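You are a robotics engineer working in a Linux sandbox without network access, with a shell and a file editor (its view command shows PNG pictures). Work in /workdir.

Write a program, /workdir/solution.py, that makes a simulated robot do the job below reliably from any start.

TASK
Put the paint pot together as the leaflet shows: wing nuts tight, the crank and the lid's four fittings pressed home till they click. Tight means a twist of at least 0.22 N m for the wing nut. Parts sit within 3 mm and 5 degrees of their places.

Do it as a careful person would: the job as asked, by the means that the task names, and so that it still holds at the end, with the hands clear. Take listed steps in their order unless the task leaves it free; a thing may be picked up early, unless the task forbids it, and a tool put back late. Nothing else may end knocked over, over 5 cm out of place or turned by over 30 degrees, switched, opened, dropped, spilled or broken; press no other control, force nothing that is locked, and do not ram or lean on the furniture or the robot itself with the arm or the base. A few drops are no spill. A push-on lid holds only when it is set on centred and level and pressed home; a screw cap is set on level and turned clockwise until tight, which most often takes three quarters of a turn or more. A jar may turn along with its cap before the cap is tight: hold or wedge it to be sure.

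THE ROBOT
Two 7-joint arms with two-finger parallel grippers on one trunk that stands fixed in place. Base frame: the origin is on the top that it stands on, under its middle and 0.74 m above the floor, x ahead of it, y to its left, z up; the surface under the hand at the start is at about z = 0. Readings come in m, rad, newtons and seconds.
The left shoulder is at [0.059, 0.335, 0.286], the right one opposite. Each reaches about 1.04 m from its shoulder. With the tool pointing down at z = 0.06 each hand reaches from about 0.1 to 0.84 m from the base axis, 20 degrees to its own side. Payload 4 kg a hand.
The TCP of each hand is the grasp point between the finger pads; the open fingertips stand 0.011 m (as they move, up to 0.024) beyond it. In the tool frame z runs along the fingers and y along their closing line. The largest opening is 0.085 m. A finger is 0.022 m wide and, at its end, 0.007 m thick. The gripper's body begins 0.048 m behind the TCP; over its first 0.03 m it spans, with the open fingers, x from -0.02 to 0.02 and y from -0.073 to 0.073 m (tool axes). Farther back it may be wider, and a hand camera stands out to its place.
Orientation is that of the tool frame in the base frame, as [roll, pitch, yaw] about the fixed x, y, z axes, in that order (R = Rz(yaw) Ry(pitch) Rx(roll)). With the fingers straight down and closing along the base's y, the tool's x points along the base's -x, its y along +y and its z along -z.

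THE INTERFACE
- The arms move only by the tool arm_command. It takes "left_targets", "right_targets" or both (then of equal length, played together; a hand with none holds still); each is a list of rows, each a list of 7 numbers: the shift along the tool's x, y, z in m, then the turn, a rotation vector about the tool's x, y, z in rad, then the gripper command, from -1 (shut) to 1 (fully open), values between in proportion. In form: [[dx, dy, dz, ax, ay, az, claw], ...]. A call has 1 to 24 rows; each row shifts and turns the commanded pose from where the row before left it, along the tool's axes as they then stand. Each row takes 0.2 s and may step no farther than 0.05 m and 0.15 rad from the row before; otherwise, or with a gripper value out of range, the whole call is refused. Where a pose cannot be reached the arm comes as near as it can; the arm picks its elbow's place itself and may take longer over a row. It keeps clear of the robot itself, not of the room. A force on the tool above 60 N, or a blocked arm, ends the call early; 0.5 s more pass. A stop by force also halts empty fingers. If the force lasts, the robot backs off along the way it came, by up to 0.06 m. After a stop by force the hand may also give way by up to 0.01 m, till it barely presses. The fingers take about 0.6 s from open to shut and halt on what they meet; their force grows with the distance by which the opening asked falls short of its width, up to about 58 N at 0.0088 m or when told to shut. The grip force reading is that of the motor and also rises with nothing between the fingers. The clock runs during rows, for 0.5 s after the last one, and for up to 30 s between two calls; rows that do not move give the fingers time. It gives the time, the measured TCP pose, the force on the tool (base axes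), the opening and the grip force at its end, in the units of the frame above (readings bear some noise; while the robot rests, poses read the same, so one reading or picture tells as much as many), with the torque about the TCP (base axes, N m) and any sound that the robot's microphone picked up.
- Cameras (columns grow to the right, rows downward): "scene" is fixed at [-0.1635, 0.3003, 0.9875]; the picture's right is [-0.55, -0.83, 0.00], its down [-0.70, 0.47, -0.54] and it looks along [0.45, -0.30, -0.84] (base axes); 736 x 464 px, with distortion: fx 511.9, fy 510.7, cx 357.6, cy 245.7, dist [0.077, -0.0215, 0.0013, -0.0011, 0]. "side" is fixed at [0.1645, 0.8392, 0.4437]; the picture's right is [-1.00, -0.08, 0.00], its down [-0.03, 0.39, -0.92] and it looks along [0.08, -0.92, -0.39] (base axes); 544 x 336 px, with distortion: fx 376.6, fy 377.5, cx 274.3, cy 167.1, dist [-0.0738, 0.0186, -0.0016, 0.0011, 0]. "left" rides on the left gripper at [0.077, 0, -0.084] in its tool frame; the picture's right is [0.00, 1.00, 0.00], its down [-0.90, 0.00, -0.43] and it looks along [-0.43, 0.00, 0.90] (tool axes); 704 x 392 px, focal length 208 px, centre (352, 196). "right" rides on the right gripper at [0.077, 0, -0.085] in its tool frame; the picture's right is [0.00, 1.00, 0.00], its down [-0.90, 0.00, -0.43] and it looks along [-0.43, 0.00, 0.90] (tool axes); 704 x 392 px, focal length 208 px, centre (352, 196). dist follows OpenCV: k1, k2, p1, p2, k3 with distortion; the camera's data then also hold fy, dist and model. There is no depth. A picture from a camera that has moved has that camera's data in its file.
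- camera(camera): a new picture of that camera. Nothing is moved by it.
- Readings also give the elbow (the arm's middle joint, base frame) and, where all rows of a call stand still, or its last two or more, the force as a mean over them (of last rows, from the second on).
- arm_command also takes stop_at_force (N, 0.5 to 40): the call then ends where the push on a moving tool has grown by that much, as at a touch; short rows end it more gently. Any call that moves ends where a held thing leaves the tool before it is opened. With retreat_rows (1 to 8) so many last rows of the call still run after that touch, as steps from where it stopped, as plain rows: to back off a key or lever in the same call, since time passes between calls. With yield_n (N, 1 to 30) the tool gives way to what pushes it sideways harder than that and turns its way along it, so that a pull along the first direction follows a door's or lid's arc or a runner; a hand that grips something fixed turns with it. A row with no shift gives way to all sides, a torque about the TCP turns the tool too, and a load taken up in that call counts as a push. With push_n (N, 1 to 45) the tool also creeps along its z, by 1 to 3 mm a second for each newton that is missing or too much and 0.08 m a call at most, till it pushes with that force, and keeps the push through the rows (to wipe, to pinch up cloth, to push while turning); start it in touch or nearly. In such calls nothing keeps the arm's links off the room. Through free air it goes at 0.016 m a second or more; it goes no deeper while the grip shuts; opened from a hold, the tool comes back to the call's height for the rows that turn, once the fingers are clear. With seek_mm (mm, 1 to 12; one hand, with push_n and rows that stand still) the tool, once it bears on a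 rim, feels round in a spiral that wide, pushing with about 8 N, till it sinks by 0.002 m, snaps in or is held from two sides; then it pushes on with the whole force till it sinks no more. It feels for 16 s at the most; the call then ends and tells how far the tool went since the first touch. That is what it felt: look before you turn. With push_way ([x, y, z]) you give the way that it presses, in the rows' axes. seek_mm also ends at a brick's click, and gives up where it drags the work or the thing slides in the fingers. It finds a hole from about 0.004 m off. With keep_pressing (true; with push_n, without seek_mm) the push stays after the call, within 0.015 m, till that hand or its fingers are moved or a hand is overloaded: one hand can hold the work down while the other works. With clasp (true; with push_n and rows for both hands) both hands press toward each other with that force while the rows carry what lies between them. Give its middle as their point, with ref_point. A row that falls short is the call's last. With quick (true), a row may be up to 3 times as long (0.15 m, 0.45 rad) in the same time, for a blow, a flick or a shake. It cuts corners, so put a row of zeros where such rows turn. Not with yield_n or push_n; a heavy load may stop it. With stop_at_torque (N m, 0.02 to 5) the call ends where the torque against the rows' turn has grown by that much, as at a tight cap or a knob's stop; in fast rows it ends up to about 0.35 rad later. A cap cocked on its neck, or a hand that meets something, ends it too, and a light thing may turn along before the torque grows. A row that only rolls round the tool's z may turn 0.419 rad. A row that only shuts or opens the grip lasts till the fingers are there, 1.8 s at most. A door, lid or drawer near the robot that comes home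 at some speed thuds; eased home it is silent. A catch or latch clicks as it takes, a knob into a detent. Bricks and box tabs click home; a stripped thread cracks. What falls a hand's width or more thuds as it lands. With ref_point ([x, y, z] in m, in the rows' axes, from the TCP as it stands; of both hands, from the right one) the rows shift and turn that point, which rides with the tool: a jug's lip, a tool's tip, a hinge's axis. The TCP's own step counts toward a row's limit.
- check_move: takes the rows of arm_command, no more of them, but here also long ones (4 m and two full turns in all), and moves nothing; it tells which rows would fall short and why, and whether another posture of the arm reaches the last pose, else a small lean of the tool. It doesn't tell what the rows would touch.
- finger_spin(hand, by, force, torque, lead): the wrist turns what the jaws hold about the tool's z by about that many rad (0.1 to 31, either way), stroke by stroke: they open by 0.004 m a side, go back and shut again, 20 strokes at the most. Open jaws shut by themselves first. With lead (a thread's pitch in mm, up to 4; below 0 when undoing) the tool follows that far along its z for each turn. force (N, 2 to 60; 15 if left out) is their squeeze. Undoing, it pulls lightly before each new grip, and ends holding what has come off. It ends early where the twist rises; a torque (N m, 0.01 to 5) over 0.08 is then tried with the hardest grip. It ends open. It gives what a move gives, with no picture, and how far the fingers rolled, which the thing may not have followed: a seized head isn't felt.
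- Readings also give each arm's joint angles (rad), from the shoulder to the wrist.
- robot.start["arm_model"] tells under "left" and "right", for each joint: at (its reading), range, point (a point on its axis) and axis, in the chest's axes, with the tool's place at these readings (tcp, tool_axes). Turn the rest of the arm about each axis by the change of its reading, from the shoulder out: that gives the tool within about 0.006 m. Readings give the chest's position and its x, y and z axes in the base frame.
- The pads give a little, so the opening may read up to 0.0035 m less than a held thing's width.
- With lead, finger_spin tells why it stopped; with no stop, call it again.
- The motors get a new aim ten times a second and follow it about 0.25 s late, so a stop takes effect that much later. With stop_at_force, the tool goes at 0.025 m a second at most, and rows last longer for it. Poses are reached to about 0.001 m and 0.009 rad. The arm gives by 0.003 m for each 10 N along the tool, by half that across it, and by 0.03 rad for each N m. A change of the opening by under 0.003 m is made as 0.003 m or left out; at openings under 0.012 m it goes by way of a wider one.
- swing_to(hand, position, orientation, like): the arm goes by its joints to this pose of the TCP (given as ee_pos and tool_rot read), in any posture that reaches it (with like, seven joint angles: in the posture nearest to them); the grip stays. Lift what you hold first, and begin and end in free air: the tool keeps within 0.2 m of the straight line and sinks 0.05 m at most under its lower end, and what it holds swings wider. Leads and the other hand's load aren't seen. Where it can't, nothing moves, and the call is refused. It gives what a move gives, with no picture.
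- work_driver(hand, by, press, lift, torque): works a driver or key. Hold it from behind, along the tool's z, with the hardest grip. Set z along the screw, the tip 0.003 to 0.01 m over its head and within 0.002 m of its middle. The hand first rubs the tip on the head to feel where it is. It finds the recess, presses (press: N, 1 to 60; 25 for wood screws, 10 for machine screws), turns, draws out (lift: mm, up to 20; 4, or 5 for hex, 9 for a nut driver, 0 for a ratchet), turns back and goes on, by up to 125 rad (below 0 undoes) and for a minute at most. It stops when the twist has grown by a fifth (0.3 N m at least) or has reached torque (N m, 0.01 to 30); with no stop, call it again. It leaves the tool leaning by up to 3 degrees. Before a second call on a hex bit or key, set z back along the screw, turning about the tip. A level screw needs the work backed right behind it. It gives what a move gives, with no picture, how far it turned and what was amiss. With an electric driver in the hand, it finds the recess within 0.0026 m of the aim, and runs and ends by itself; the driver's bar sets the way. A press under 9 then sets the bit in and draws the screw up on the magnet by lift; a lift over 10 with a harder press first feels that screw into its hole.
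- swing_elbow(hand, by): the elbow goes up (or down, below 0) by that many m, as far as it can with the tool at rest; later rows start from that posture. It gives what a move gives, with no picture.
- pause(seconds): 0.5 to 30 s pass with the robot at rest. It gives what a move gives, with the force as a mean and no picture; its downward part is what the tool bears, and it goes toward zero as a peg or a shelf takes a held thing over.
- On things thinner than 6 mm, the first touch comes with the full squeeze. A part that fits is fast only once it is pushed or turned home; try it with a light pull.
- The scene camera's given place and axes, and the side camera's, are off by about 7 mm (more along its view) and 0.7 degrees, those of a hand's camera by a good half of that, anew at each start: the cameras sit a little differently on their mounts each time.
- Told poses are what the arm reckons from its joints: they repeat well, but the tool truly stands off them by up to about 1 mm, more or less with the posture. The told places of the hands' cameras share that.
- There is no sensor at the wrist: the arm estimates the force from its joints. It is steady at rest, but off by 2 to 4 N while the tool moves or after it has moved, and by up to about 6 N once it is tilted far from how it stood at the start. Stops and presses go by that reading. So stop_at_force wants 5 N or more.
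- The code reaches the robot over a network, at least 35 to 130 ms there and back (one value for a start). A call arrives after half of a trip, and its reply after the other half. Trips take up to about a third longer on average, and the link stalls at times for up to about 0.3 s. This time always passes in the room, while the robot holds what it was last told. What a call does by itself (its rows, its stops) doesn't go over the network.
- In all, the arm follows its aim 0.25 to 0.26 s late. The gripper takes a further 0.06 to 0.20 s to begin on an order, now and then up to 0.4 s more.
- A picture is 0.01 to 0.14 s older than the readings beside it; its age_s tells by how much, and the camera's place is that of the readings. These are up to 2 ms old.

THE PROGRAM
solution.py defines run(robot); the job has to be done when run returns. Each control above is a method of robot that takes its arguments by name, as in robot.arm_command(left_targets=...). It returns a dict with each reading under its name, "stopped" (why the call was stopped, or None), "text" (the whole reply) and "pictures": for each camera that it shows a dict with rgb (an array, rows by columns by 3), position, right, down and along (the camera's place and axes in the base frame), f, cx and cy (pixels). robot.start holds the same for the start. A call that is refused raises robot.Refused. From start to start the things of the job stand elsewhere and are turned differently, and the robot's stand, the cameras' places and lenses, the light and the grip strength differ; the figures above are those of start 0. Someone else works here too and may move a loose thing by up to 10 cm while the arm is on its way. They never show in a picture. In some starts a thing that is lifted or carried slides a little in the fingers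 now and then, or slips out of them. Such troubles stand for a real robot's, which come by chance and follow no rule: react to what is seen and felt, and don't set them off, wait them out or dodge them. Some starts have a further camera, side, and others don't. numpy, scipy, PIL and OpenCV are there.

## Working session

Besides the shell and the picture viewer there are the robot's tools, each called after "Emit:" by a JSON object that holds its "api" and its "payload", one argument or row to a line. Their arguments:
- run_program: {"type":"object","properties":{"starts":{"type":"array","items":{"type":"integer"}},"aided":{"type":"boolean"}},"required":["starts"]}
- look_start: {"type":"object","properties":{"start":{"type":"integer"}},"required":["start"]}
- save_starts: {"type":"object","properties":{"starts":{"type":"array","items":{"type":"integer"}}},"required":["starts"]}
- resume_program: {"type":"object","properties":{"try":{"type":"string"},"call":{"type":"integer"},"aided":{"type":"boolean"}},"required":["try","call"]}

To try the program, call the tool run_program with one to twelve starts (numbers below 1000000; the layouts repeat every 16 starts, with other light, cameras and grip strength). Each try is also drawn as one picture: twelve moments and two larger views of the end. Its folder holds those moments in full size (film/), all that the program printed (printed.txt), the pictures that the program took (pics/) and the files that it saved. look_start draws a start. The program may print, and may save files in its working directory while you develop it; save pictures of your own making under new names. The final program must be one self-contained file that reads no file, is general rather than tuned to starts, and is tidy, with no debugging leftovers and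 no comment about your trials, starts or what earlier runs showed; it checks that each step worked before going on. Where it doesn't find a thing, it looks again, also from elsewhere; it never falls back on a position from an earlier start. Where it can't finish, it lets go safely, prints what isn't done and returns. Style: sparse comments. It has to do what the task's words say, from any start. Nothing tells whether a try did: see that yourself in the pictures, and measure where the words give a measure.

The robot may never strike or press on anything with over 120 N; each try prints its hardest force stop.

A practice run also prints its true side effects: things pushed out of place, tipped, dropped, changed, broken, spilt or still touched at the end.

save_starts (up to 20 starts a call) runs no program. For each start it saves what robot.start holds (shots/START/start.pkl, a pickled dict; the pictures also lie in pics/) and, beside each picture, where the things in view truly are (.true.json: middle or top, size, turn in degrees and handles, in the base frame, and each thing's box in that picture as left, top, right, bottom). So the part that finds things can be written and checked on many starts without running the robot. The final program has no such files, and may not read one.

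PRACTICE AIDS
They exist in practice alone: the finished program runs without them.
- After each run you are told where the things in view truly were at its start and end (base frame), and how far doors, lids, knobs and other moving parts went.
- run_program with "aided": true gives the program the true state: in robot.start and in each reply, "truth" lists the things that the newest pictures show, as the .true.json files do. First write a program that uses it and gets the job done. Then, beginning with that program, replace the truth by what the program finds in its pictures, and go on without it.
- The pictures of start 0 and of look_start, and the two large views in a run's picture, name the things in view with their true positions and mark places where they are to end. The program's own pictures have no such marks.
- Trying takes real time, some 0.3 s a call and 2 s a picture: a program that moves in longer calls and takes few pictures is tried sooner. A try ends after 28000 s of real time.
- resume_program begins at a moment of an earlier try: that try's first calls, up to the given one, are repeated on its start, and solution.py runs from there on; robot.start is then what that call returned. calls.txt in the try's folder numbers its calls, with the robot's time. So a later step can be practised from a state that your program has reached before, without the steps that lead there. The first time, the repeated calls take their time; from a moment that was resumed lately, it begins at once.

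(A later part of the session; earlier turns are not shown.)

Emit:
{"api": "run_program", "payload": {
  "starts": [92,93,94,95,96,97,98,99,100,101,102,105]
}}

```text
start 92: the program ran to its end; ended at 2166 s after 1010 calls; force stops 0; side effects: none; picture: runs/038_start92/film.png
truly, at the start (base frame, m): pot liner middle [0.459, -0.279, 0.061], turned 146.0 degrees; paint stirrer middle [0.17, -0.225, 0.077], turned 84.0 degrees; lid gasket middle [0.3, -0.375, 0.025], turned -90.0 degrees; pot lid middle [0.43, 0.185, 0.04], turned -90.0 degrees; nylon washer middle [0.245, 0.105, 0.023], turned -90.0 degrees; nylon washer middle [0.245, 0.16, 0.023], turned -90.0 degrees; nylon washer middle [0.245, 0.215, 0.023], turned -90.0 degrees; wing nut middle [0.17, 0.081, 0.008], turned 171.0 degrees; wing nut middle [0.182, 0.138, 0.008], turned -159.0 degrees; wing nut middle [0.183, 0.247, 0.008], turned -65.0 degrees; pressure gauge middle [0.479, 0.4, 0.032], turned -51.0 degrees; relief valve middle [0.311, 0.42, 0.02], turned -147.0 degrees; air coupler middle [0.275, 0.262, 0.021], turned -122.0 degrees; pickup tube middle [0.455, -0.385, 0.072], turned -90.0 degrees; stirrer crank middle [0.376, 0.389, 0.021], turned -22.0 degrees; paint pot middle [0.37, -0.045, 0.078], turned -90.0 degrees
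truly, at the end (base frame, m): pot liner middle [0.371, -0.046, 0.069], turned 175.0 degrees; paint stirrer middle [0.371, -0.046, 0.101], turned 127.0 degrees; lid gasket middle [0.37, -0.045, 0.115], turned 31.0 degrees; pot lid middle [0.371, -0.046, 0.136], turned -90.0 degrees; nylon washer middle [0.415, 0.016, 0.126], turned -119.0 degrees; nylon washer middle [0.414, -0.108, 0.126], turned -94.0 degrees; nylon washer middle [0.295, -0.045, 0.126], turned -73.0 degrees; wing nut middle [0.294, -0.045, 0.138], turned 48.0 degrees; wing nut middle [0.414, -0.108, 0.138], turned -42.0 degrees; wing nut middle [0.414, 0.017, 0.138], turned -161.0 degrees; pressure gauge middle [0.417, -0.046, 0.142], turned -90.0 degrees; relief valve middle [0.334, -0.021, 0.141], turned -152.0 degrees; air coupler middle [0.347, -0.086, 0.143], turned -7.0 degrees; pickup tube middle [0.37, -0.002, 0.104], turned 13.0 degrees; stirrer crank middle [0.371, -0.063, 0.188], turned -91.0 degrees
gasket: no view of the place
nut 1: the fingers missed the nut 1
nut 3: the fingers missed the nut 3

start 93: the program ran to its end; ended at 2223 s after 1023 calls; force stops 0; side effects: none; picture: runs/038_start93/film.png
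truly, at the start (base frame, m): pot liner middle [0.458, -0.266, 0.061], turned -119.0 degrees; paint stirrer middle [0.221, -0.042, 0.089], turned -63.0 degrees; lid gasket middle [0.3, -0.375, 0.025], turned -90.0 degrees; pot lid middle [0.43, 0.185, 0.04], turned -90.0 degrees; nylon washer middle [0.245, 0.105, 0.023], turned -90.0 degrees; nylon washer middle [0.245, 0.16, 0.023], turned -90.0 degrees; nylon washer middle [0.245, 0.215, 0.023], turned -90.0 degrees; wing nut middle [0.333, -0.186, 0.02], turned 81.0 degrees; wing nut middle [0.242, 0.057, 0.02], turned -6.0 degrees; wing nut middle [0.159, 0.219, 0.008], turned -100.0 degrees; pressure gauge middle [0.183, 0.144, 0.02], turned 9.0 degrees; relief valve middle [0.253, 0.41, 0.02], turned 121.0 degrees; air coupler middle [0.441, 0.425, 0.021], turned 30.0 degrees; pickup tube middle [0.455, -0.385, 0.072], turned -90.0 degrees; stirrer crank middle [0.158, 0.061, 0.009], turned -129.0 degrees; paint pot middle [0.37, -0.045, 0.078], turned -90.0 degrees
truly, at the end (base frame, m): pot liner middle [0.37, -0.045, 0.069], turned -97.0 degrees; paint stirrer middle [0.369, -0.045, 0.101], turned -95.0 degrees; lid gasket middle [0.37, -0.045, 0.115], turned -45.0 degrees; pot lid middle [0.369, -0.045, 0.136], turned -91.0 degrees; nylon washer middle [0.293, -0.044, 0.126], turned -49.0 degrees; nylon washer middle [0.411, -0.108, 0.126], turned -159.0 degrees; nylon washer middle [0.413, 0.016, 0.126], turned -87.0 degrees; wing nut middle [0.414, 0.016, 0.138], turned 42.0 degrees; wing nut middle [0.412, -0.109, 0.138], turned -179.0 degrees; wing nut middle [0.293, -0.044, 0.138], turned 41.0 degrees; pressure gauge middle [0.415, -0.046, 0.142], turned -89.0 degrees; relief valve middle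 [0.333, -0.02, 0.141], turned 150.0 degrees; air coupler middle [0.345, -0.084, 0.143], turned -10.0 degrees; pickup tube middle [0.368, -0.001, 0.104], turned -63.0 degrees; stirrer crank middle [0.369, -0.062, 0.188], turned -92.0 degrees
valve: the valve isn't seen well in the fingers
valve: the valve isn't seen well in the fingers
valve: the valve isn't seen well in the fingers

start 94: the program ran to its end; ended at 2376 s after 1079 calls; force stops 0; side effects: none; picture: runs/038_start94/film.png
truly, at the start (base frame, m): pot liner middle [0.415, -0.315, 0.061], turned 109.0 degrees; paint stirrer middle [0.287, -0.277, 0.089], turned -172.0 degrees; lid gasket middle [0.25, -0.425, 0.025], turned -90.0 degrees; pot lid middle [0.38, 0.135, 0.04], turned -90.0 degrees; nylon washer middle [0.195, 0.055, 0.023], turned -90.0 degrees; nylon washer middle [0.195, 0.11, 0.023], turned -90.0 degrees; nylon washer middle [0.195, 0.165, 0.023], turned -90.0 degrees; wing nut middle [0.101, -0.051, 0.008], turned 104.0 degrees; wing nut middle [0.166, 0.345, 0.02], turned -56.0 degrees; wing nut middle [0.198, -0.077, 0.02], turned -79.0 degrees; pressure gauge middle [0.425, 0.404, 0.014], turned 9.0 degrees; relief valve middle [0.184, 0.289, 0.02], turned -107.0 degrees; air coupler middle [0.413, 0.325, 0.021], turned -114.0 degrees; pickup tube middle [0.405, -0.435, 0.072], turned -90.0 degrees; stirrer crank middle [0.358, 0.334, 0.021], turned -152.0 degrees; paint pot middle [0.32, -0.095, 0.078], turned -90.0 degrees
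truly, at the end (base frame, m): pot liner middle [0.321, -0.096, 0.069], turned 167.0 degrees; paint stirrer middle [0.32, -0.095, 0.101], turned -146.0 degrees; lid gasket middle [0.322, -0.096, 0.115], turned -91.0 degrees; pot lid middle [0.321, -0.096, 0.136], turned -90.0 degrees; nylon washer middle [0.245, -0.096, 0.126], turned -107.0 degrees; nylon washer middle [0.364, -0.032, 0.126], turned -90.0 degrees; nylon washer middle [0.365, -0.158, 0.126], turned -85.0 degrees; wing nut middle [0.244, -0.095, 0.138], turned 3.0 degrees; wing nut middle [0.364, -0.158, 0.138], turned -177.0 degrees; wing nut middle [0.364, -0.033, 0.138], turned -35.0 degrees; pressure gauge middle [0.367, -0.096, 0.142], turned -90.0 degrees; relief valve middle [0.284, -0.071, 0.141], turned 8.0 degrees; air coupler middle [0.298, -0.136, 0.143], turned -40.0 degrees; pickup tube middle [0.319, -0.052, 0.104], turned -87.0 degrees; stirrer crank middle [0.321, -0.112, 0.188], turned -88.0 degrees
nut 1: the fingers missed the nut 1
valve: the valve slipped out of the fingers
valve: the valve slipped out of the fingers

start 95: the program ran to its end; ended at 2025 s after 965 calls; force stops 0; side effects: none; picture: runs/038_start95/film.png
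truly, at the start (base frame, m): pot liner middle [0.42, -0.31, 0.061], turned 85.0 degrees; paint stirrer middle [0.223, -0.274, 0.089], turned 106.0 degrees; lid gasket middle [0.3, -0.475, 0.025], turned -90.0 degrees; pot lid middle [0.43, 0.085, 0.04], turned -90.0 degrees; nylon washer middle [0.245, 0.005, 0.023], turned -90.0 degrees; nylon washer middle [0.245, 0.06, 0.023], turned -90.0 degrees; nylon washer middle [0.245, 0.115, 0.023], turned -90.0 degrees; wing nut middle [0.257, -0.041, 0.02], turned -79.0 degrees; wing nut middle [0.184, 0.12, 0.009], turned 117.0 degrees; wing nut middle [0.414, 0.3, 0.02], turned -97.0 degrees; pressure gauge middle [0.125, 0.179, 0.02], turned 106.0 degrees; relief valve middle [0.283, 0.048, 0.02], turned 143.0 degrees; air coupler middle [0.471, 0.289, 0.021], turned -165.0 degrees; pickup tube middle [0.455, -0.485, 0.072], turned -90.0 degrees; stirrer crank middle [0.18, 0.036, 0.011], turned -48.0 degrees; paint pot middle [0.37, -0.145, 0.078], turned -90.0 degrees
truly, at the end (base frame, m): pot liner middle [0.371, -0.145, 0.069], turned 94.0 degrees; paint stirrer middle [0.37, -0.145, 0.101], turned 78.0 degrees; lid gasket middle [0.37, -0.145, 0.115], turned -75.0 degrees; pot lid middle [0.37, -0.144, 0.136], turned -89.0 degrees; nylon washer middle [0.294, -0.145, 0.126], turned -89.0 degrees; nylon washer middle [0.413, -0.207, 0.126], turned 179.0 degrees; nylon washer middle [0.413, -0.082, 0.126], turned -142.0 degrees; wing nut middle [0.414, -0.207, 0.138], turned -50.0 degrees; wing nut middle [0.414, -0.082, 0.138], turned -162.0 degrees; wing nut middle [0.294, -0.145, 0.138], turned 4.0 degrees; pressure gauge middle [0.416, -0.144, 0.142], turned -90.0 degrees; relief valve middle [0.333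, -0.12, 0.141], turned 39.0 degrees; air coupler middle [0.348, -0.184, 0.143], turned -30.0 degrees; pickup tube middle [0.368, -0.1, 0.104], turned -61.0 degrees; stirrer crank middle [0.371, -0.162, 0.188], turned -89.0 degrees

start 96: the program ran to its end; ended at 2016 s after 972 calls; force stops 0; side effects: none; picture: runs/038_start96/film.png
truly, at the start (base frame, m): pot liner middle [0.455, -0.345, 0.061], turned -90.0 degrees; paint stirrer middle [0.161, -0.068, 0.077], turned -130.0 degrees; lid gasket middle [0.3, -0.475, 0.025], turned -90.0 degrees; pot lid middle [0.43, 0.085, 0.04], turned -90.0 degrees; nylon washer middle [0.245, 0.005, 0.023], turned -90.0 degrees; nylon washer middle [0.245, 0.06, 0.023], turned -90.0 degrees; nylon washer middle [0.245, 0.115, 0.023], turned -90.0 degrees; wing nut middle [0.292, -0.316, 0.02], turned -177.0 degrees; wing nut middle [0.161, -0.249, 0.008], turned -161.0 degrees; wing nut middle [0.168, 0.13, 0.008], turned -146.0 degrees; pressure gauge middle [0.183, 0.186, 0.02], turned -109.0 degrees; relief valve middle [0.227, 0.278, 0.02], turned 128.0 degrees; air coupler middle [0.366, 0.355, 0.009], turned 57.0 degrees; pickup tube middle [0.455, -0.485, 0.072], turned -90.0 degrees; stirrer crank middle [0.486, 0.308, 0.021], turned 110.0 degrees; paint pot middle [0.37, -0.145, 0.078], turned -90.0 degrees
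truly, at the end (base frame, m): pot liner middle [0.37, -0.145, 0.069], turned -83.0 degrees; paint stirrer middle [0.369, -0.145, 0.101], turned -166.0 degrees; lid gasket middle [0.37, -0.146, 0.115], turned -75.0 degrees; pot lid middle [0.369, -0.144, 0.136], turned -90.0 degrees; nylon washer middle [0.413, -0.083, 0.126], turned -90.0 degrees; nylon washer middle [0.413, -0.207, 0.126], turned 165.0 degrees; nylon washer middle [0.294, -0.144, 0.126], turned -83.0 degrees; wing nut middle [0.413, -0.207, 0.138], turned -69.0 degrees; wing nut middle [0.414, -0.083, 0.138], turned -44.0 degrees; wing nut middle [0.294, -0.145, 0.138], turned -48.0 degrees; pressure gauge middle [0.415, -0.144, 0.142], turned -89.0 degrees; relief valve middle [0.332, -0.12, 0.141], turned 46.0 degrees; air coupler middle [0.346, -0.184, 0.143], turned 60.0 degrees; pickup tube middle [0.367, -0.1, 0.104], turned -63.0 degrees; stirrer crank middle [0.37, -0.162, 0.188], turned -89.0 degrees

start 97: the program ran to its end; ended at 2171 s after 989 calls; force stops 0; side effects: none; picture: runs/038_start97/film.png
truly, at the start (base frame, m): pot liner middle [0.472, -0.363, 0.061], turned 71.0 degrees; paint stirrer middle [0.495, -0.576, 0.089], turned 143.0 degrees; lid gasket middle [0.3, -0.475, 0.025], turned -90.0 degrees; pot lid middle [0.43, 0.085, 0.04], turned -90.0 degrees; nylon washer middle [0.245, 0.005, 0.023], turned -90.0 degrees; nylon washer middle [0.245, 0.06, 0.023], turned -90.0 degrees; nylon washer middle [0.245, 0.115, 0.023], turned -90.0 degrees; wing nut middle [0.232, -0.181, 0.02], turned -147.0 degrees; wing nut middle [0.231, 0.299, 0.02], turned -67.0 degrees; wing nut middle [0.183, 0.187, 0.008], turned -56.0 degrees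; pressure gauge middle [0.423, 0.301, 0.032], turned -148.0 degrees; relief valve middle [0.425, 0.202, 0.02], turned -45.0 degrees; air coupler middle [0.327, 0.29, 0.021], turned 150.0 degrees; pickup tube middle [0.455, -0.485, 0.072], turned -90.0 degrees; stirrer crank middle [0.294, 0.24, 0.021], turned 103.0 degrees; paint pot middle [0.37, -0.145, 0.078], turned -90.0 degrees
truly, at the end (base frame, m): pot liner middle [0.371, -0.145, 0.069], turned 81.0 degrees; paint stirrer middle [0.37, -0.144, 0.101], turned 175.0 degrees; lid gasket middle [0.371, -0.145, 0.115], turned -60.0 degrees; pot lid middle [0.371, -0.144, 0.136], turned -90.0 degrees; nylon washer middle [0.415, -0.082, 0.126], turned -88.0 degrees; nylon washer middle [0.295, -0.145, 0.126], turned -42.0 degrees; nylon washer middle [0.414, -0.207, 0.126], turned -124.0 degrees; wing nut middle [0.414, -0.207, 0.138], turned -64.0 degrees; wing nut middle [0.414, -0.083, 0.138], turned -49.0 degrees; wing nut middle [0.294, -0.144, 0.138], turned 12.0 degrees; pressure gauge middle [0.417, -0.145, 0.142], turned -90.0 degrees; relief valve middle [0.335, -0.119, 0.141], turned 179.0 degrees; air coupler middle [0.348, -0.184, 0.143], turned 36.0 degrees; pickup tube middle [0.37, -0.1, 0.104], turned -78.0 degrees; stirrer crank middle [0.37, -0.161, 0.188], turned -90.0 degrees
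stirrer: the stirrer slipped out of the fingers

start 98: the program ran to its end; ended at 2073 s after 987 calls; force stops 0; side effects: none; picture: runs/038_start98/film.png
truly, at the start (base frame, m): pot liner middle [0.4, -0.223, 0.061], turned -173.0 degrees; paint stirrer middle [0.232, -0.175, 0.089], turned -78.0 degrees; lid gasket middle [0.3, -0.375, 0.025], turned -90.0 degrees; pot lid middle [0.43, 0.185, 0.04], turned -90.0 degrees; nylon washer middle [0.245, 0.105, 0.023], turned -90.0 degrees; nylon washer middle [0.245, 0.16, 0.023], turned -90.0 degrees; nylon washer middle [0.245, 0.215, 0.023], turned -90.0 degrees; wing nut middle [0.17, -0.073, 0.008], turned 102.0 degrees; wing nut middle [0.236, -0.06, 0.02], turned -168.0 degrees; wing nut middle [0.266, 0.258, 0.02], turned -92.0 degrees; pressure gauge middle [0.245, 0.416, 0.032], turned 112.0 degrees; relief valve middle [0.492, 0.408, 0.02], turned 12.0 degrees; air coupler middle [0.281, 0.083, 0.021], turned 135.0 degrees; pickup tube middle [0.455, -0.385, 0.072], turned -90.0 degrees; stirrer crank middle [0.208, 0.262, 0.019], turned 35.0 degrees; paint pot middle [0.37, -0.045, 0.078], turned -90.0 degrees
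truly, at the end (base frame, m): pot liner middle [0.37, -0.045, 0.069], turned -140.0 degrees; paint stirrer middle [0.371, -0.045, 0.101], turned -81.0 degrees; lid gasket middle [0.369, -0.045, 0.115], turned 32.0 degrees; pot lid middle [0.37, -0.045, 0.136], turned -90.0 degrees; nylon washer middle [0.294, -0.045, 0.126], turned -111.0 degrees; nylon washer middle [0.414, -0.108, 0.126], turned -98.0 degrees; nylon washer middle [0.414, 0.017, 0.126], turned -118.0 degrees; wing nut middle [0.294, -0.045, 0.138], turned -45.0 degrees; wing nut middle [0.413, -0.107, 0.138], turned -178.0 degrees; wing nut middle [0.414, 0.017, 0.138], turned -45.0 degrees; pressure gauge middle [0.416, -0.045, 0.142], turned -91.0 degrees; relief valve middle [0.334, -0.02, 0.141], turned -7.0 degrees; air coupler middle [0.347, -0.085, 0.143], turned -85.0 degrees; pickup tube middle [0.369, -0.001, 0.104], turned -57.0 degrees; stirrer crank middle [0.37, -0.062, 0.188], turned -91.0 degrees
gasket: no view of the place

start 99: the program ran to its end; ended at 2177 s after 1046 calls; force stops 0; side effects: none; picture: runs/038_start99/film.png
truly, at the start (base frame, m): pot liner middle [0.351, -0.322, 0.061], turned -5.0 degrees; paint stirrer middle [0.161, -0.118, 0.089], turned 73.0 degrees; lid gasket middle [0.25, -0.475, 0.025], turned -90.0 degrees; pot lid middle [0.38, 0.085, 0.04], turned -90.0 degrees; nylon washer middle [0.195, 0.005, 0.023], turned -90.0 degrees; nylon washer middle [0.195, 0.06, 0.023], turned -90.0 degrees; nylon washer middle [0.195, 0.115, 0.023], turned -90.0 degrees; wing nut middle [0.133, -0.227, 0.007], turned -121.0 degrees; wing nut middle [0.295, 0.316, 0.02], turned -19.0 degrees; wing nut middle [0.11, -0.039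, 0.008], turned -29.0 degrees; pressure gauge middle [0.195, 0.246, 0.032], turned -66.0 degrees; relief valve middle [0.266, 0.024, 0.02], turned -114.0 degrees; air coupler middle [0.41, 0.298, 0.021], turned -168.0 degrees; pickup tube middle [0.405, -0.485, 0.072], turned -90.0 degrees; stirrer crank middle [0.449, 0.21, 0.021], turned -149.0 degrees; leaflet middle [0.602, -0.145, 0.145], turned -90.0 degrees
truly, at the end (base frame, m): pot liner middle [0.321, -0.146, 0.069], turned 35.0 degrees; paint stirrer middle [0.32, -0.146, 0.101], turned 44.0 degrees; lid gasket middle [0.32, -0.145, 0.115], turned 16.0 degrees; pot lid middle [0.32, -0.146, 0.136], turned -90.0 degrees; nylon washer middle [0.244, -0.146, 0.126], turned -78.0 degrees; nylon washer middle [0.364, -0.084, 0.126], turned -46.0 degrees; nylon washer middle [0.365, -0.207, 0.126], turned -98.0 degrees; wing nut middle [0.364, -0.083, 0.138], turned -45.0 degrees; wing nut middle [0.364, -0.207, 0.138], turned -172.0 degrees; wing nut middle [0.244, -0.145, 0.138], turned 15.0 degrees; pressure gauge middle [0.366, -0.146, 0.142], turned -88.0 degrees; relief valve middle [0.284, -0.122, 0.141], turned 75.0 degrees; air coupler middle [0.297, -0.186, 0.143], turned 13.0 degrees; pickup tube middle [0.318, -0.102, 0.104], turned -163.0 degrees; stirrer crank middle [0.321, -0.163, 0.188], turned -88.0 degrees
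valve: the valve isn't seen well in the fingers
valve: the valve isn't seen well in the fingers
valve: the valve isn't seen well in the fingers

start 100: the program ran to its end; ended at 2119 s after 1001 calls; force stops 0; side effects: none; picture: runs/038_start100/film.png
truly, at the start (base frame, m): pot liner middle [0.455, -0.345, 0.061], turned -90.0 degrees; paint stirrer middle [0.161, -0.027, 0.077], turned -67.0 degrees; lid gasket middle [0.3, -0.475, 0.025], turned -90.0 degrees; pot lid middle [0.43, 0.085, 0.04], turned -90.0 degrees; nylon washer middle [0.245, 0.005, 0.023], turned -90.0 degrees; nylon washer middle [0.245, 0.06, 0.023], turned -90.0 degrees; nylon washer middle [0.245, 0.115, 0.023], turned -90.0 degrees; wing nut middle [0.399, 0.284, 0.02], turned -8.0 degrees; wing nut middle [0.191, 0.056, 0.01], turned -176.0 degrees; wing nut middle [0.243, -0.199, 0.02], turned -31.0 degrees; pressure gauge middle [0.232, 0.229, 0.032], turned 146.0 degrees; relief valve middle [0.503, 0.288, 0.02], turned -115.0 degrees; air coupler middle [0.202, 0.177, 0.021], turned -166.0 degrees; pickup tube middle [0.455, -0.485, 0.072], turned -90.0 degrees; stirrer crank middle [0.292, 0.316, 0.021], turned -118.0 degrees; paint pot middle [0.37, -0.145, 0.078], turned -90.0 degrees
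truly, at the end (base frame, m): pot liner middle [0.371, -0.145, 0.069], turned -90.0 degrees; paint stirrer middle [0.37, -0.145, 0.101], turned -142.0 degrees; lid gasket middle [0.37, -0.146, 0.115], turned -77.0 degrees; pot lid middle [0.37, -0.144, 0.136], turned -91.0 degrees; nylon washer middle [0.294, -0.144, 0.126], turned -93.0 degrees; nylon washer middle [0.413, -0.207, 0.126], turned -42.0 degrees; nylon washer middle [0.414, -0.084, 0.126], turned -164.0 degrees; wing nut middle [0.294, -0.145, 0.138], turned -59.0 degrees; wing nut middle [0.413, -0.207, 0.138], turned 170.0 degrees; wing nut middle [0.414, -0.083, 0.138], turned 33.0 degrees; pressure gauge middle [0.416, -0.145, 0.142], turned -90.0 degrees; relief valve middle [0.334, -0.119, 0.141], turned 166.0 degrees; air coupler middle [0.347, -0.184, 0.143], turned 69.0 degrees; pickup tube middle [0.369, -0.1, 0.104], turned -75.0 degrees; stirrer crank middle [0.37, -0.162, 0.188], turned -91.0 degrees
nut 3: the nut 3 has twisted in the fingers

start 101: the program ran to its end; ended at 2179 s after 971 calls; force stops 0; side effects: none; picture: runs/038_start101/film.png
truly, at the start (base frame, m): pot liner middle [0.405, -0.345, 0.061], turned -90.0 degrees; paint stirrer middle [0.226, -0.348, 0.089], turned -151.0 degrees; lid gasket middle [0.25, -0.475, 0.025], turned -90.0 degrees; pot lid middle [0.38, 0.085, 0.04], turned -90.0 degrees; nylon washer middle [0.195, 0.005, 0.023], turned -90.0 degrees; nylon washer middle [0.195, 0.06, 0.023], turned -90.0 degrees; nylon washer middle [0.195, 0.115, 0.023], turned -90.0 degrees; wing nut middle [0.2, 0.155, 0.02], turned -178.0 degrees; wing nut middle [0.226, 0.316, 0.02], turned -74.0 degrees; wing nut middle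 [0.183, -0.137, 0.02], turned 171.0 degrees; pressure gauge middle [0.168, 0.24, 0.032], turned 75.0 degrees; relief valve middle [0.339, 0.324, 0.02], turned -159.0 degrees; air coupler middle [0.268, 0.267, 0.021], turned 79.0 degrees; pickup tube middle [0.405, -0.485, 0.072], turned -90.0 degrees; stirrer crank middle [0.409, 0.318, 0.021], turned -46.0 degrees; paint pot middle [0.32, -0.145, 0.078], turned -90.0 degrees
truly, at the end (base frame, m): pot liner middle [0.321, -0.145, 0.069], turned -144.0 degrees; paint stirrer middle [0.321, -0.145, 0.101], turned -90.0 degrees; lid gasket middle [0.321, -0.145, 0.115], turned -73.0 degrees; pot lid middle [0.321, -0.145, 0.136], turned -90.0 degrees; nylon washer middle [0.364, -0.207, 0.126], turned 166.0 degrees; nylon washer middle [0.245, -0.145, 0.126], turned -141.0 degrees; nylon washer middle [0.364, -0.082, 0.126], turned -122.0 degrees; wing nut middle [0.245, -0.145, 0.138], turned -74.0 degrees; wing nut middle [0.364, -0.207, 0.138], turned -47.0 degrees; wing nut middle [0.364, -0.083, 0.138], turned -161.0 degrees; pressure gauge middle [0.367, -0.145, 0.142], turned -89.0 degrees; relief valve middle [0.284, -0.121, 0.141], turned 163.0 degrees; air coupler middle [0.298, -0.185, 0.143], turned 21.0 degrees; pickup tube middle [0.319, -0.101, 0.104], turned 1.0 degrees; stirrer crank middle [0.321, -0.162, 0.188], turned -89.0 degrees
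gauge: the gauge isn't seen well in the fingers

start 102: the program ran to its end; ended at 1914 s after 920 calls; force stops 0; side effects: none; picture: runs/038_start102/film.png
truly, at the start (base frame, m): pot liner middle [0.381, -0.266, 0.061], turned 100.0 degrees; paint stirrer middle [0.219, -0.094, 0.089], turned 94.0 degrees; lid gasket middle [0.3, -0.425, 0.025], turned -90.0 degrees; pot lid middle [0.43, 0.135, 0.04], turned -90.0 degrees; nylon washer middle [0.245, 0.055, 0.023], turned -90.0 degrees; nylon washer middle [0.245, 0.11, 0.023], turned -90.0 degrees; nylon washer middle [0.245, 0.165, 0.023], turned -90.0 degrees; wing nut middle [0.289, 0.35, 0.02], turned 41.0 degrees; wing nut middle [0.388, 0.332, 0.02], turned 25.0 degrees; wing nut middle [0.304, 0.285, 0.02], turned -160.0 degrees; pressure gauge middle [0.146, 0.108, 0.02], turned 67.0 degrees; relief valve middle [0.445, 0.261, 0.02], turned 70.0 degrees; air coupler middle [0.484, 0.379, 0.021], turned 147.0 degrees; pickup tube middle [0.455, -0.435, 0.072], turned -90.0 degrees; stirrer crank middle [0.233, 0.228, 0.021], turned -38.0 degrees; paint pot middle [0.37, -0.095, 0.078], turned -90.0 degrees
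truly, at the end (base frame, m): pot liner middle [0.371, -0.095, 0.069], turned 96.0 degrees; paint stirrer middle [0.372, -0.095, 0.101], turned 64.0 degrees; lid gasket middle [0.371, -0.095, 0.115], turned -75.0 degrees; pot lid middle [0.372, -0.094, 0.136], turned -91.0 degrees; nylon washer middle [0.295, -0.094, 0.126], turned -89.0 degrees; nylon washer middle [0.414, -0.156, 0.126], turned -40.0 degrees; nylon washer middle [0.415, -0.033, 0.126], turned -138.0 degrees; wing nut middle [0.414, -0.157, 0.138], turned -172.0 degrees; wing nut middle [0.295, -0.094, 0.138], turned -34.0 degrees; wing nut middle [0.415, -0.033, 0.138], turned -46.0 degrees; pressure gauge middle [0.418, -0.094, 0.142], turned -89.0 degrees; relief valve middle [0.335, -0.069, 0.141], turned 141.0 degrees; air coupler middle [0.348, -0.133, 0.143], turned 168.0 degrees; pickup tube middle [0.371, -0.05, 0.104], turned -16.0 degrees; stirrer crank middle [0.371, -0.112, 0.188], turned -91.0 degrees

start 105: the program ran to its end; ended at 2252 s after 1042 calls; force stops 0; side effects: none; picture: runs/038_start105/film.png
truly, at the start (base frame, m): pot liner middle [0.376, -0.267, 0.061], turned -13.0 degrees; paint stirrer middle [0.037, -0.143, 0.017], turned 85.0 degrees; lid gasket middle [0.25, -0.425, 0.025], turned -90.0 degrees; pot lid middle [0.38, 0.135, 0.04], turned -90.0 degrees; nylon washer middle [0.195, 0.055, 0.023], turned -90.0 degrees; nylon washer middle [0.195, 0.11, 0.023], turned -90.0 degrees; nylon washer middle [0.195, 0.165, 0.023], turned -90.0 degrees; wing nut middle [0.144, 0.041, 0.011], turned 120.0 degrees; wing nut middle [0.238, 0.215, 0.02], turned -174.0 degrees; wing nut middle [0.1, 0.128, 0.008], turned 140.0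 degrees; pressure gauge middle [0.188, 0.335, 0.032], turned 161.0 degrees; relief valve middle [0.259, 0.089, 0.02], turned 180.0 degrees; air coupler middle [0.181, 0.252, 0.021], turned -150.0 degrees; pickup tube middle [0.405, -0.435, 0.072], turned -90.0 degrees; stirrer crank middle [0.36, 0.394, 0.015], turned -61.0 degrees; paint pot middle [0.32, -0.095, 0.078], turned -90.0 degrees
truly, at the end (base frame, m): pot liner middle [0.321, -0.095, 0.069], turned 48.0 degrees; paint stirrer middle [0.321, -0.096, 0.101], turned -48.0 degrees; lid gasket middle [0.32, -0.094, 0.115], turned -46.0 degrees; pot lid middle [0.321, -0.096, 0.136], turned -90.0 degrees; nylon washer middle [0.244, -0.096, 0.126], turned -22.0 degrees; nylon washer middle [0.364, -0.033, 0.126], turned -128.0 degrees; nylon washer middle [0.364, -0.157, 0.126], turned -127.0 degrees; wing nut middle [0.364, -0.033, 0.138], turned -8.0 degrees; wing nut middle [0.364, -0.157, 0.138], turned 165.0 degrees; wing nut middle [0.244, -0.095, 0.138], turned -8.0 degrees; pressure gauge middle [0.367, -0.096, 0.142], turned -90.0 degrees; relief valve middle [0.284, -0.071, 0.141], turned 147.0 degrees; air coupler middle [0.298, -0.136, 0.143], turned -18.0 degrees; pickup tube middle [0.319, -0.052, 0.104], turned -89.0 degrees; stirrer crank middle [0.321, -0.113, 0.188], turned -90.0 degrees
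stirrer: no free way for the left arm
stirrer: the stirrer sat badly in the fingers
stirrer: no free way for the left arm
washer 3: no view of the place
gauge: the fingers missed the gauge
```

```bash
cd /workdir; cmp solution.py bak/final_10b.py && cmp solution.py runs/038_start92/solution.py && echo same; ls runs/038_start92 runs/038_start92/film; head -c 600 runs/038_start92/calls.txt; echo; grep -m3 -n finger_spin runs/038_start92/calls.txt | cut -c1-400; grep -c -i snap runs/038_start92/calls.txt; tail -30 runs/038_start92/calls.txt | cut -c1-160
```

```text
same
runs/038_start92:
calls.txt
film
film.png
pics
printed.txt
solution.py

runs/038_start92/film:
00_0s.png
01_78s.png
02_149s.png
03_211s.png
04_338s.png
05_473s.png
06_728s.png
07_1061s.png
08_1305s.png
09_1552s.png
10_1915s.png
11_2166s.png
1 0.9 s arm_command
2 1.7 s arm_command
3 4.9 s swing_to
4 7.2 s swing_to
5 7.4 s camera
6 9.2 s swing_to
7 9.3 s camera
8 12.5 s swing_to
9 12.6 s camera
10 16.9 s swing_to
11 32.2 s swing_to
12 32.3 s camera
13 33.8 s swing_to
14 36.2 s swing_to
15 36.4 s camera
16 38.9 s swing_to
17 39.0 s camera
18 41.1 s swing_to
19 41.3 s camera
20 44.2 s swing_to
21 44.3 s camera
22 77.6 s swing_to
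23 78.7 s swing_to
24 79.9 s pause
25 80.0 s camera
26 86.7 s swing_to
27 87.8 s pause
28 88.0 s camera
29 91.3 s swing_to
30 92.5 s pause
31 92.6 s camera
32 97.0 s swing_to
33 100.3 s swing_to
34 101.6 s pa
420:420 786.5 s finger_spin
423:423 815.2 s finger_spin
426:426 844.5 s finger_spin
0
978 2129.4 s camera
979 2132.5 s swing_to
980 2135.4 s swing_to
981 2136.7 s arm_command
982 2137.6 s arm_command
983 2137.7 s camera
984 2138.8 s arm_command
985 2140.1 s arm_command
986 2140.9 s arm_command
987 2142.4 s arm_command
988 2144.4 s arm_command
989 2145.4 s arm_command
990 2146.5 s arm_command
991 2148.0 s swing_to
992 2148.8 s arm_command
993 2149.7 s arm_command
994 2149.8 s camera
995 2150.9 s swing_to
996 2152.1 s arm_command
997 2152.9 s arm_command
998 2154.0 s arm_command
999 2155.8 s arm_command
1000 2156.6 s arm_command
1001 2157.5 s arm_command
1002 2158.3 s arm_command
1003 2159.2 s arm_command
1004 2160.0 s arm_command
1005 2161.0 s arm_command
1006 2162.0 s arm_command
1007 2165.6 s swing_to
```

View /workdir/runs/038_start105/film.png

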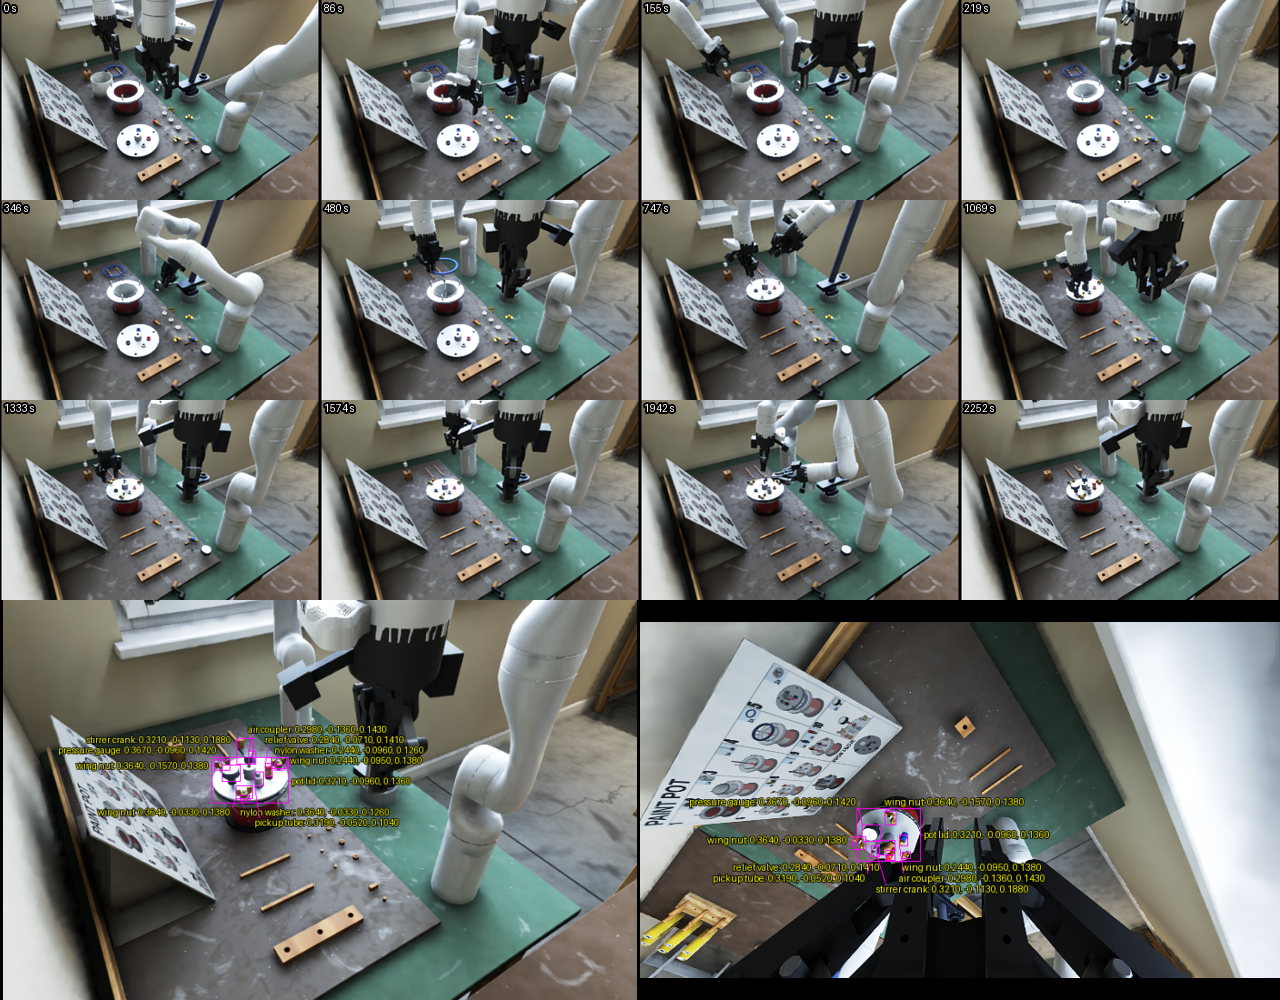

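```bash
cd /workdir && cmp solution.py bak/final_10b.py && echo same && wc -l solution.py && python3 -m py_compile solution.py && ls -d runs/038* && grep -n "open(\|pickle\|np.load\|imread\|truth" solution.py; for d in runs/038*; do echo "== $d"; cat $d/printed.txt | cut -c1-200; done
```

```text
same
2235 solution.py
runs/038_start100
runs/038_start101
runs/038_start102
runs/038_start105
runs/038_start92
runs/038_start93
runs/038_start94
runs/038_start95
runs/038_start96
runs/038_start97
runs/038_start98
runs/038_start99
== runs/038_start100
nut 3: the nut 3 has twisted in the fingers
== runs/038_start101
gauge: the gauge isn't seen well in the fingers
== runs/038_start102
== runs/038_start105
stirrer: no free way for the left arm
stirrer: the stirrer sat badly in the fingers
stirrer: no free way for the left arm
washer 3: no view of the place
gauge: the fingers missed the gauge
== runs/038_start92
gasket: no view of the place
nut 1: the fingers missed the nut 1
nut 3: the fingers missed the nut 3
== runs/038_start93
valve: the valve isn't seen well in the fingers
valve: the valve isn't seen well in the fingers
valve: the valve isn't seen well in the fingers
== runs/038_start94
nut 1: the fingers missed the nut 1
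valve: the valve slipped out of the fingers
valve: the valve slipped out of the fingers
== runs/038_start95
== runs/038_start96
== runs/038_start97
stirrer: the stirrer slipped out of the fingers
== runs/038_start98
gasket: no view of the place
== runs/038_start99
valve: the valve isn't seen well in the fingers
valve: the valve isn't seen well in the fingers
valve: the valve isn't seen well in the fingers
```

View /workdir/runs/038_start94/film.png

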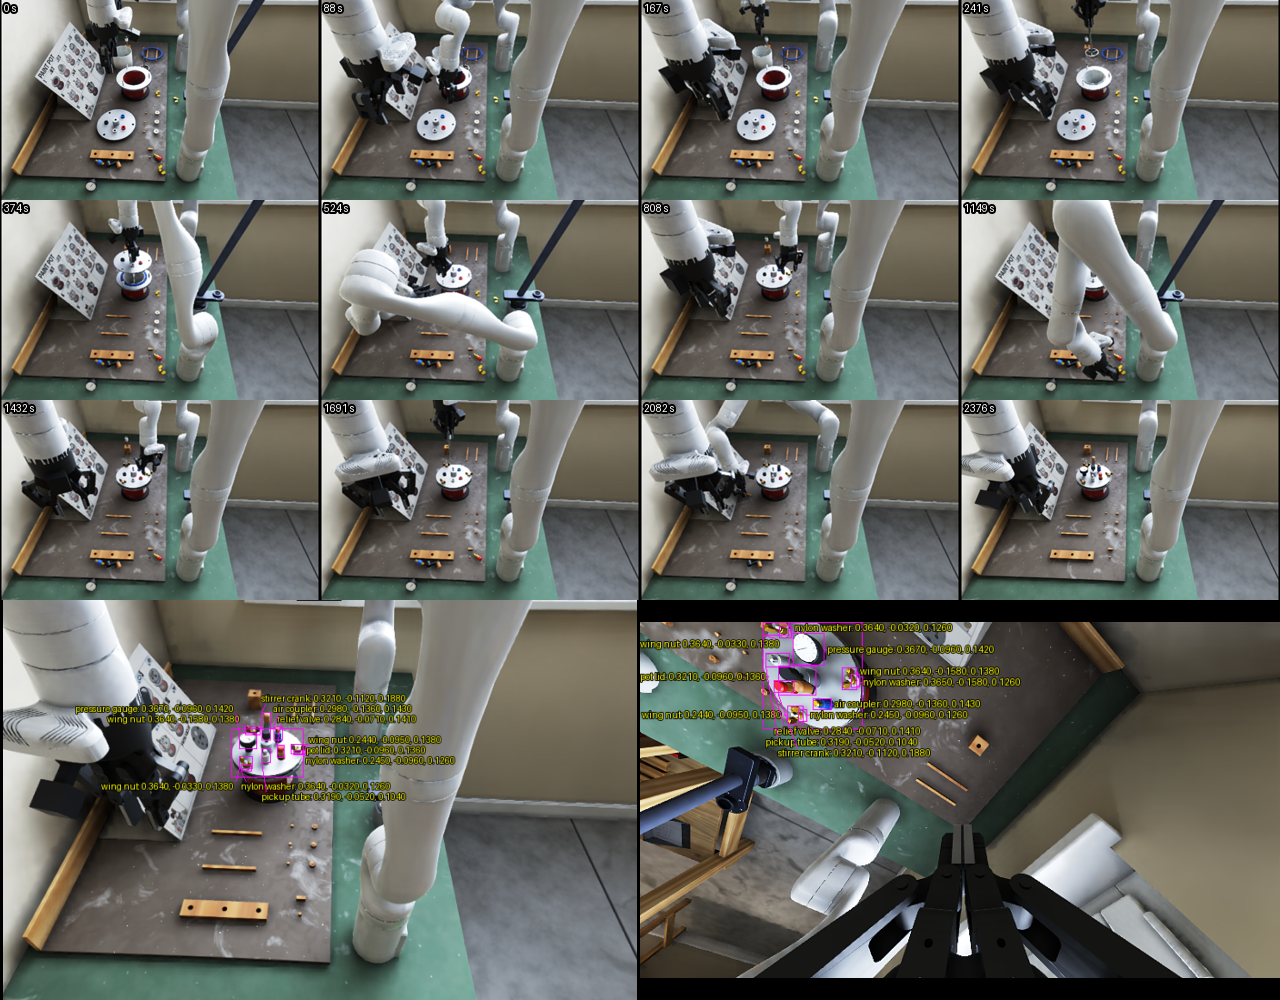

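View /workdir/runs/038_start97/film.png

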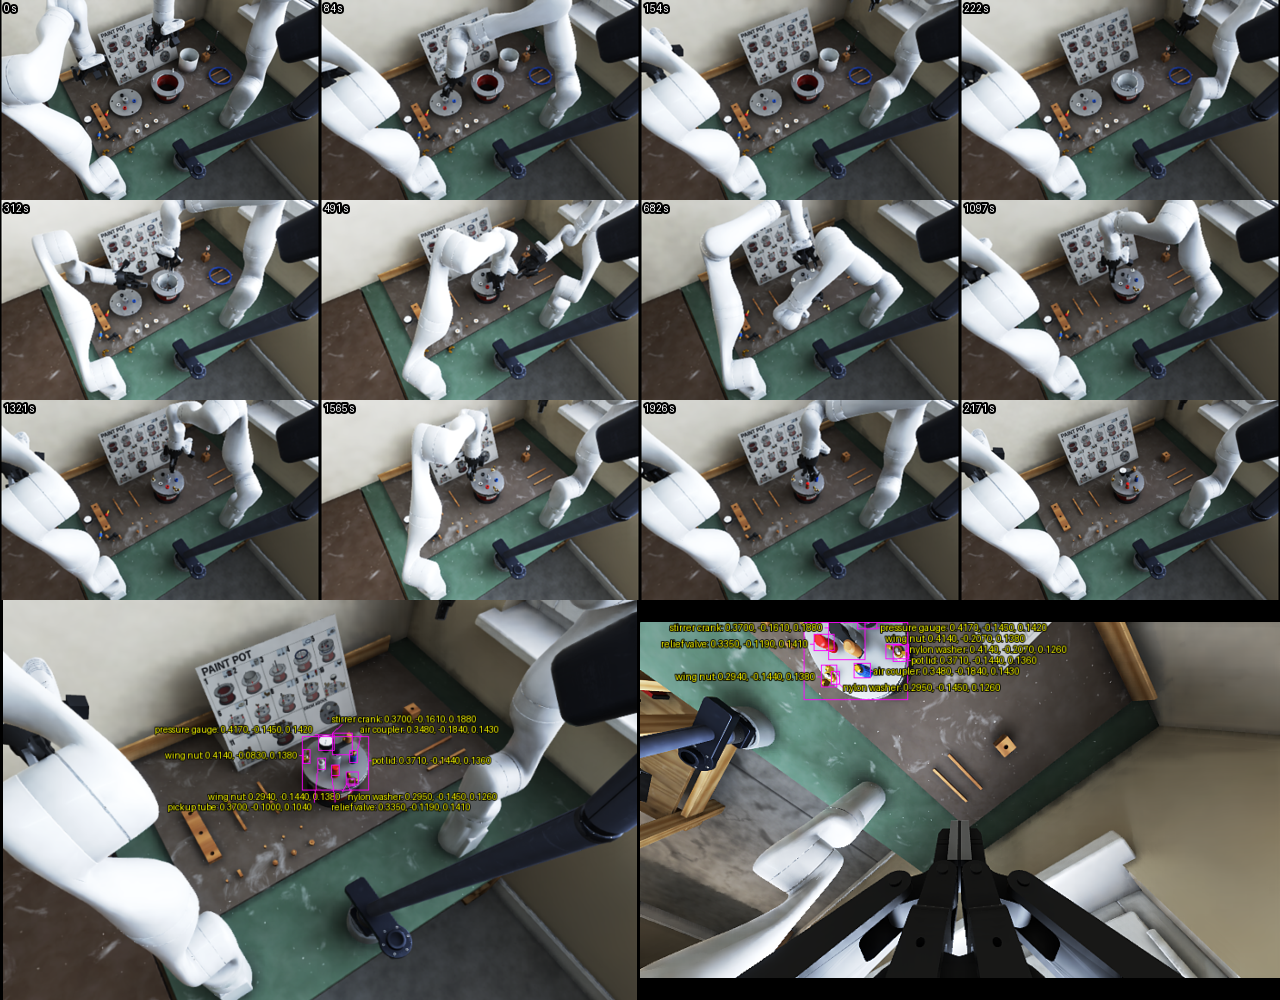

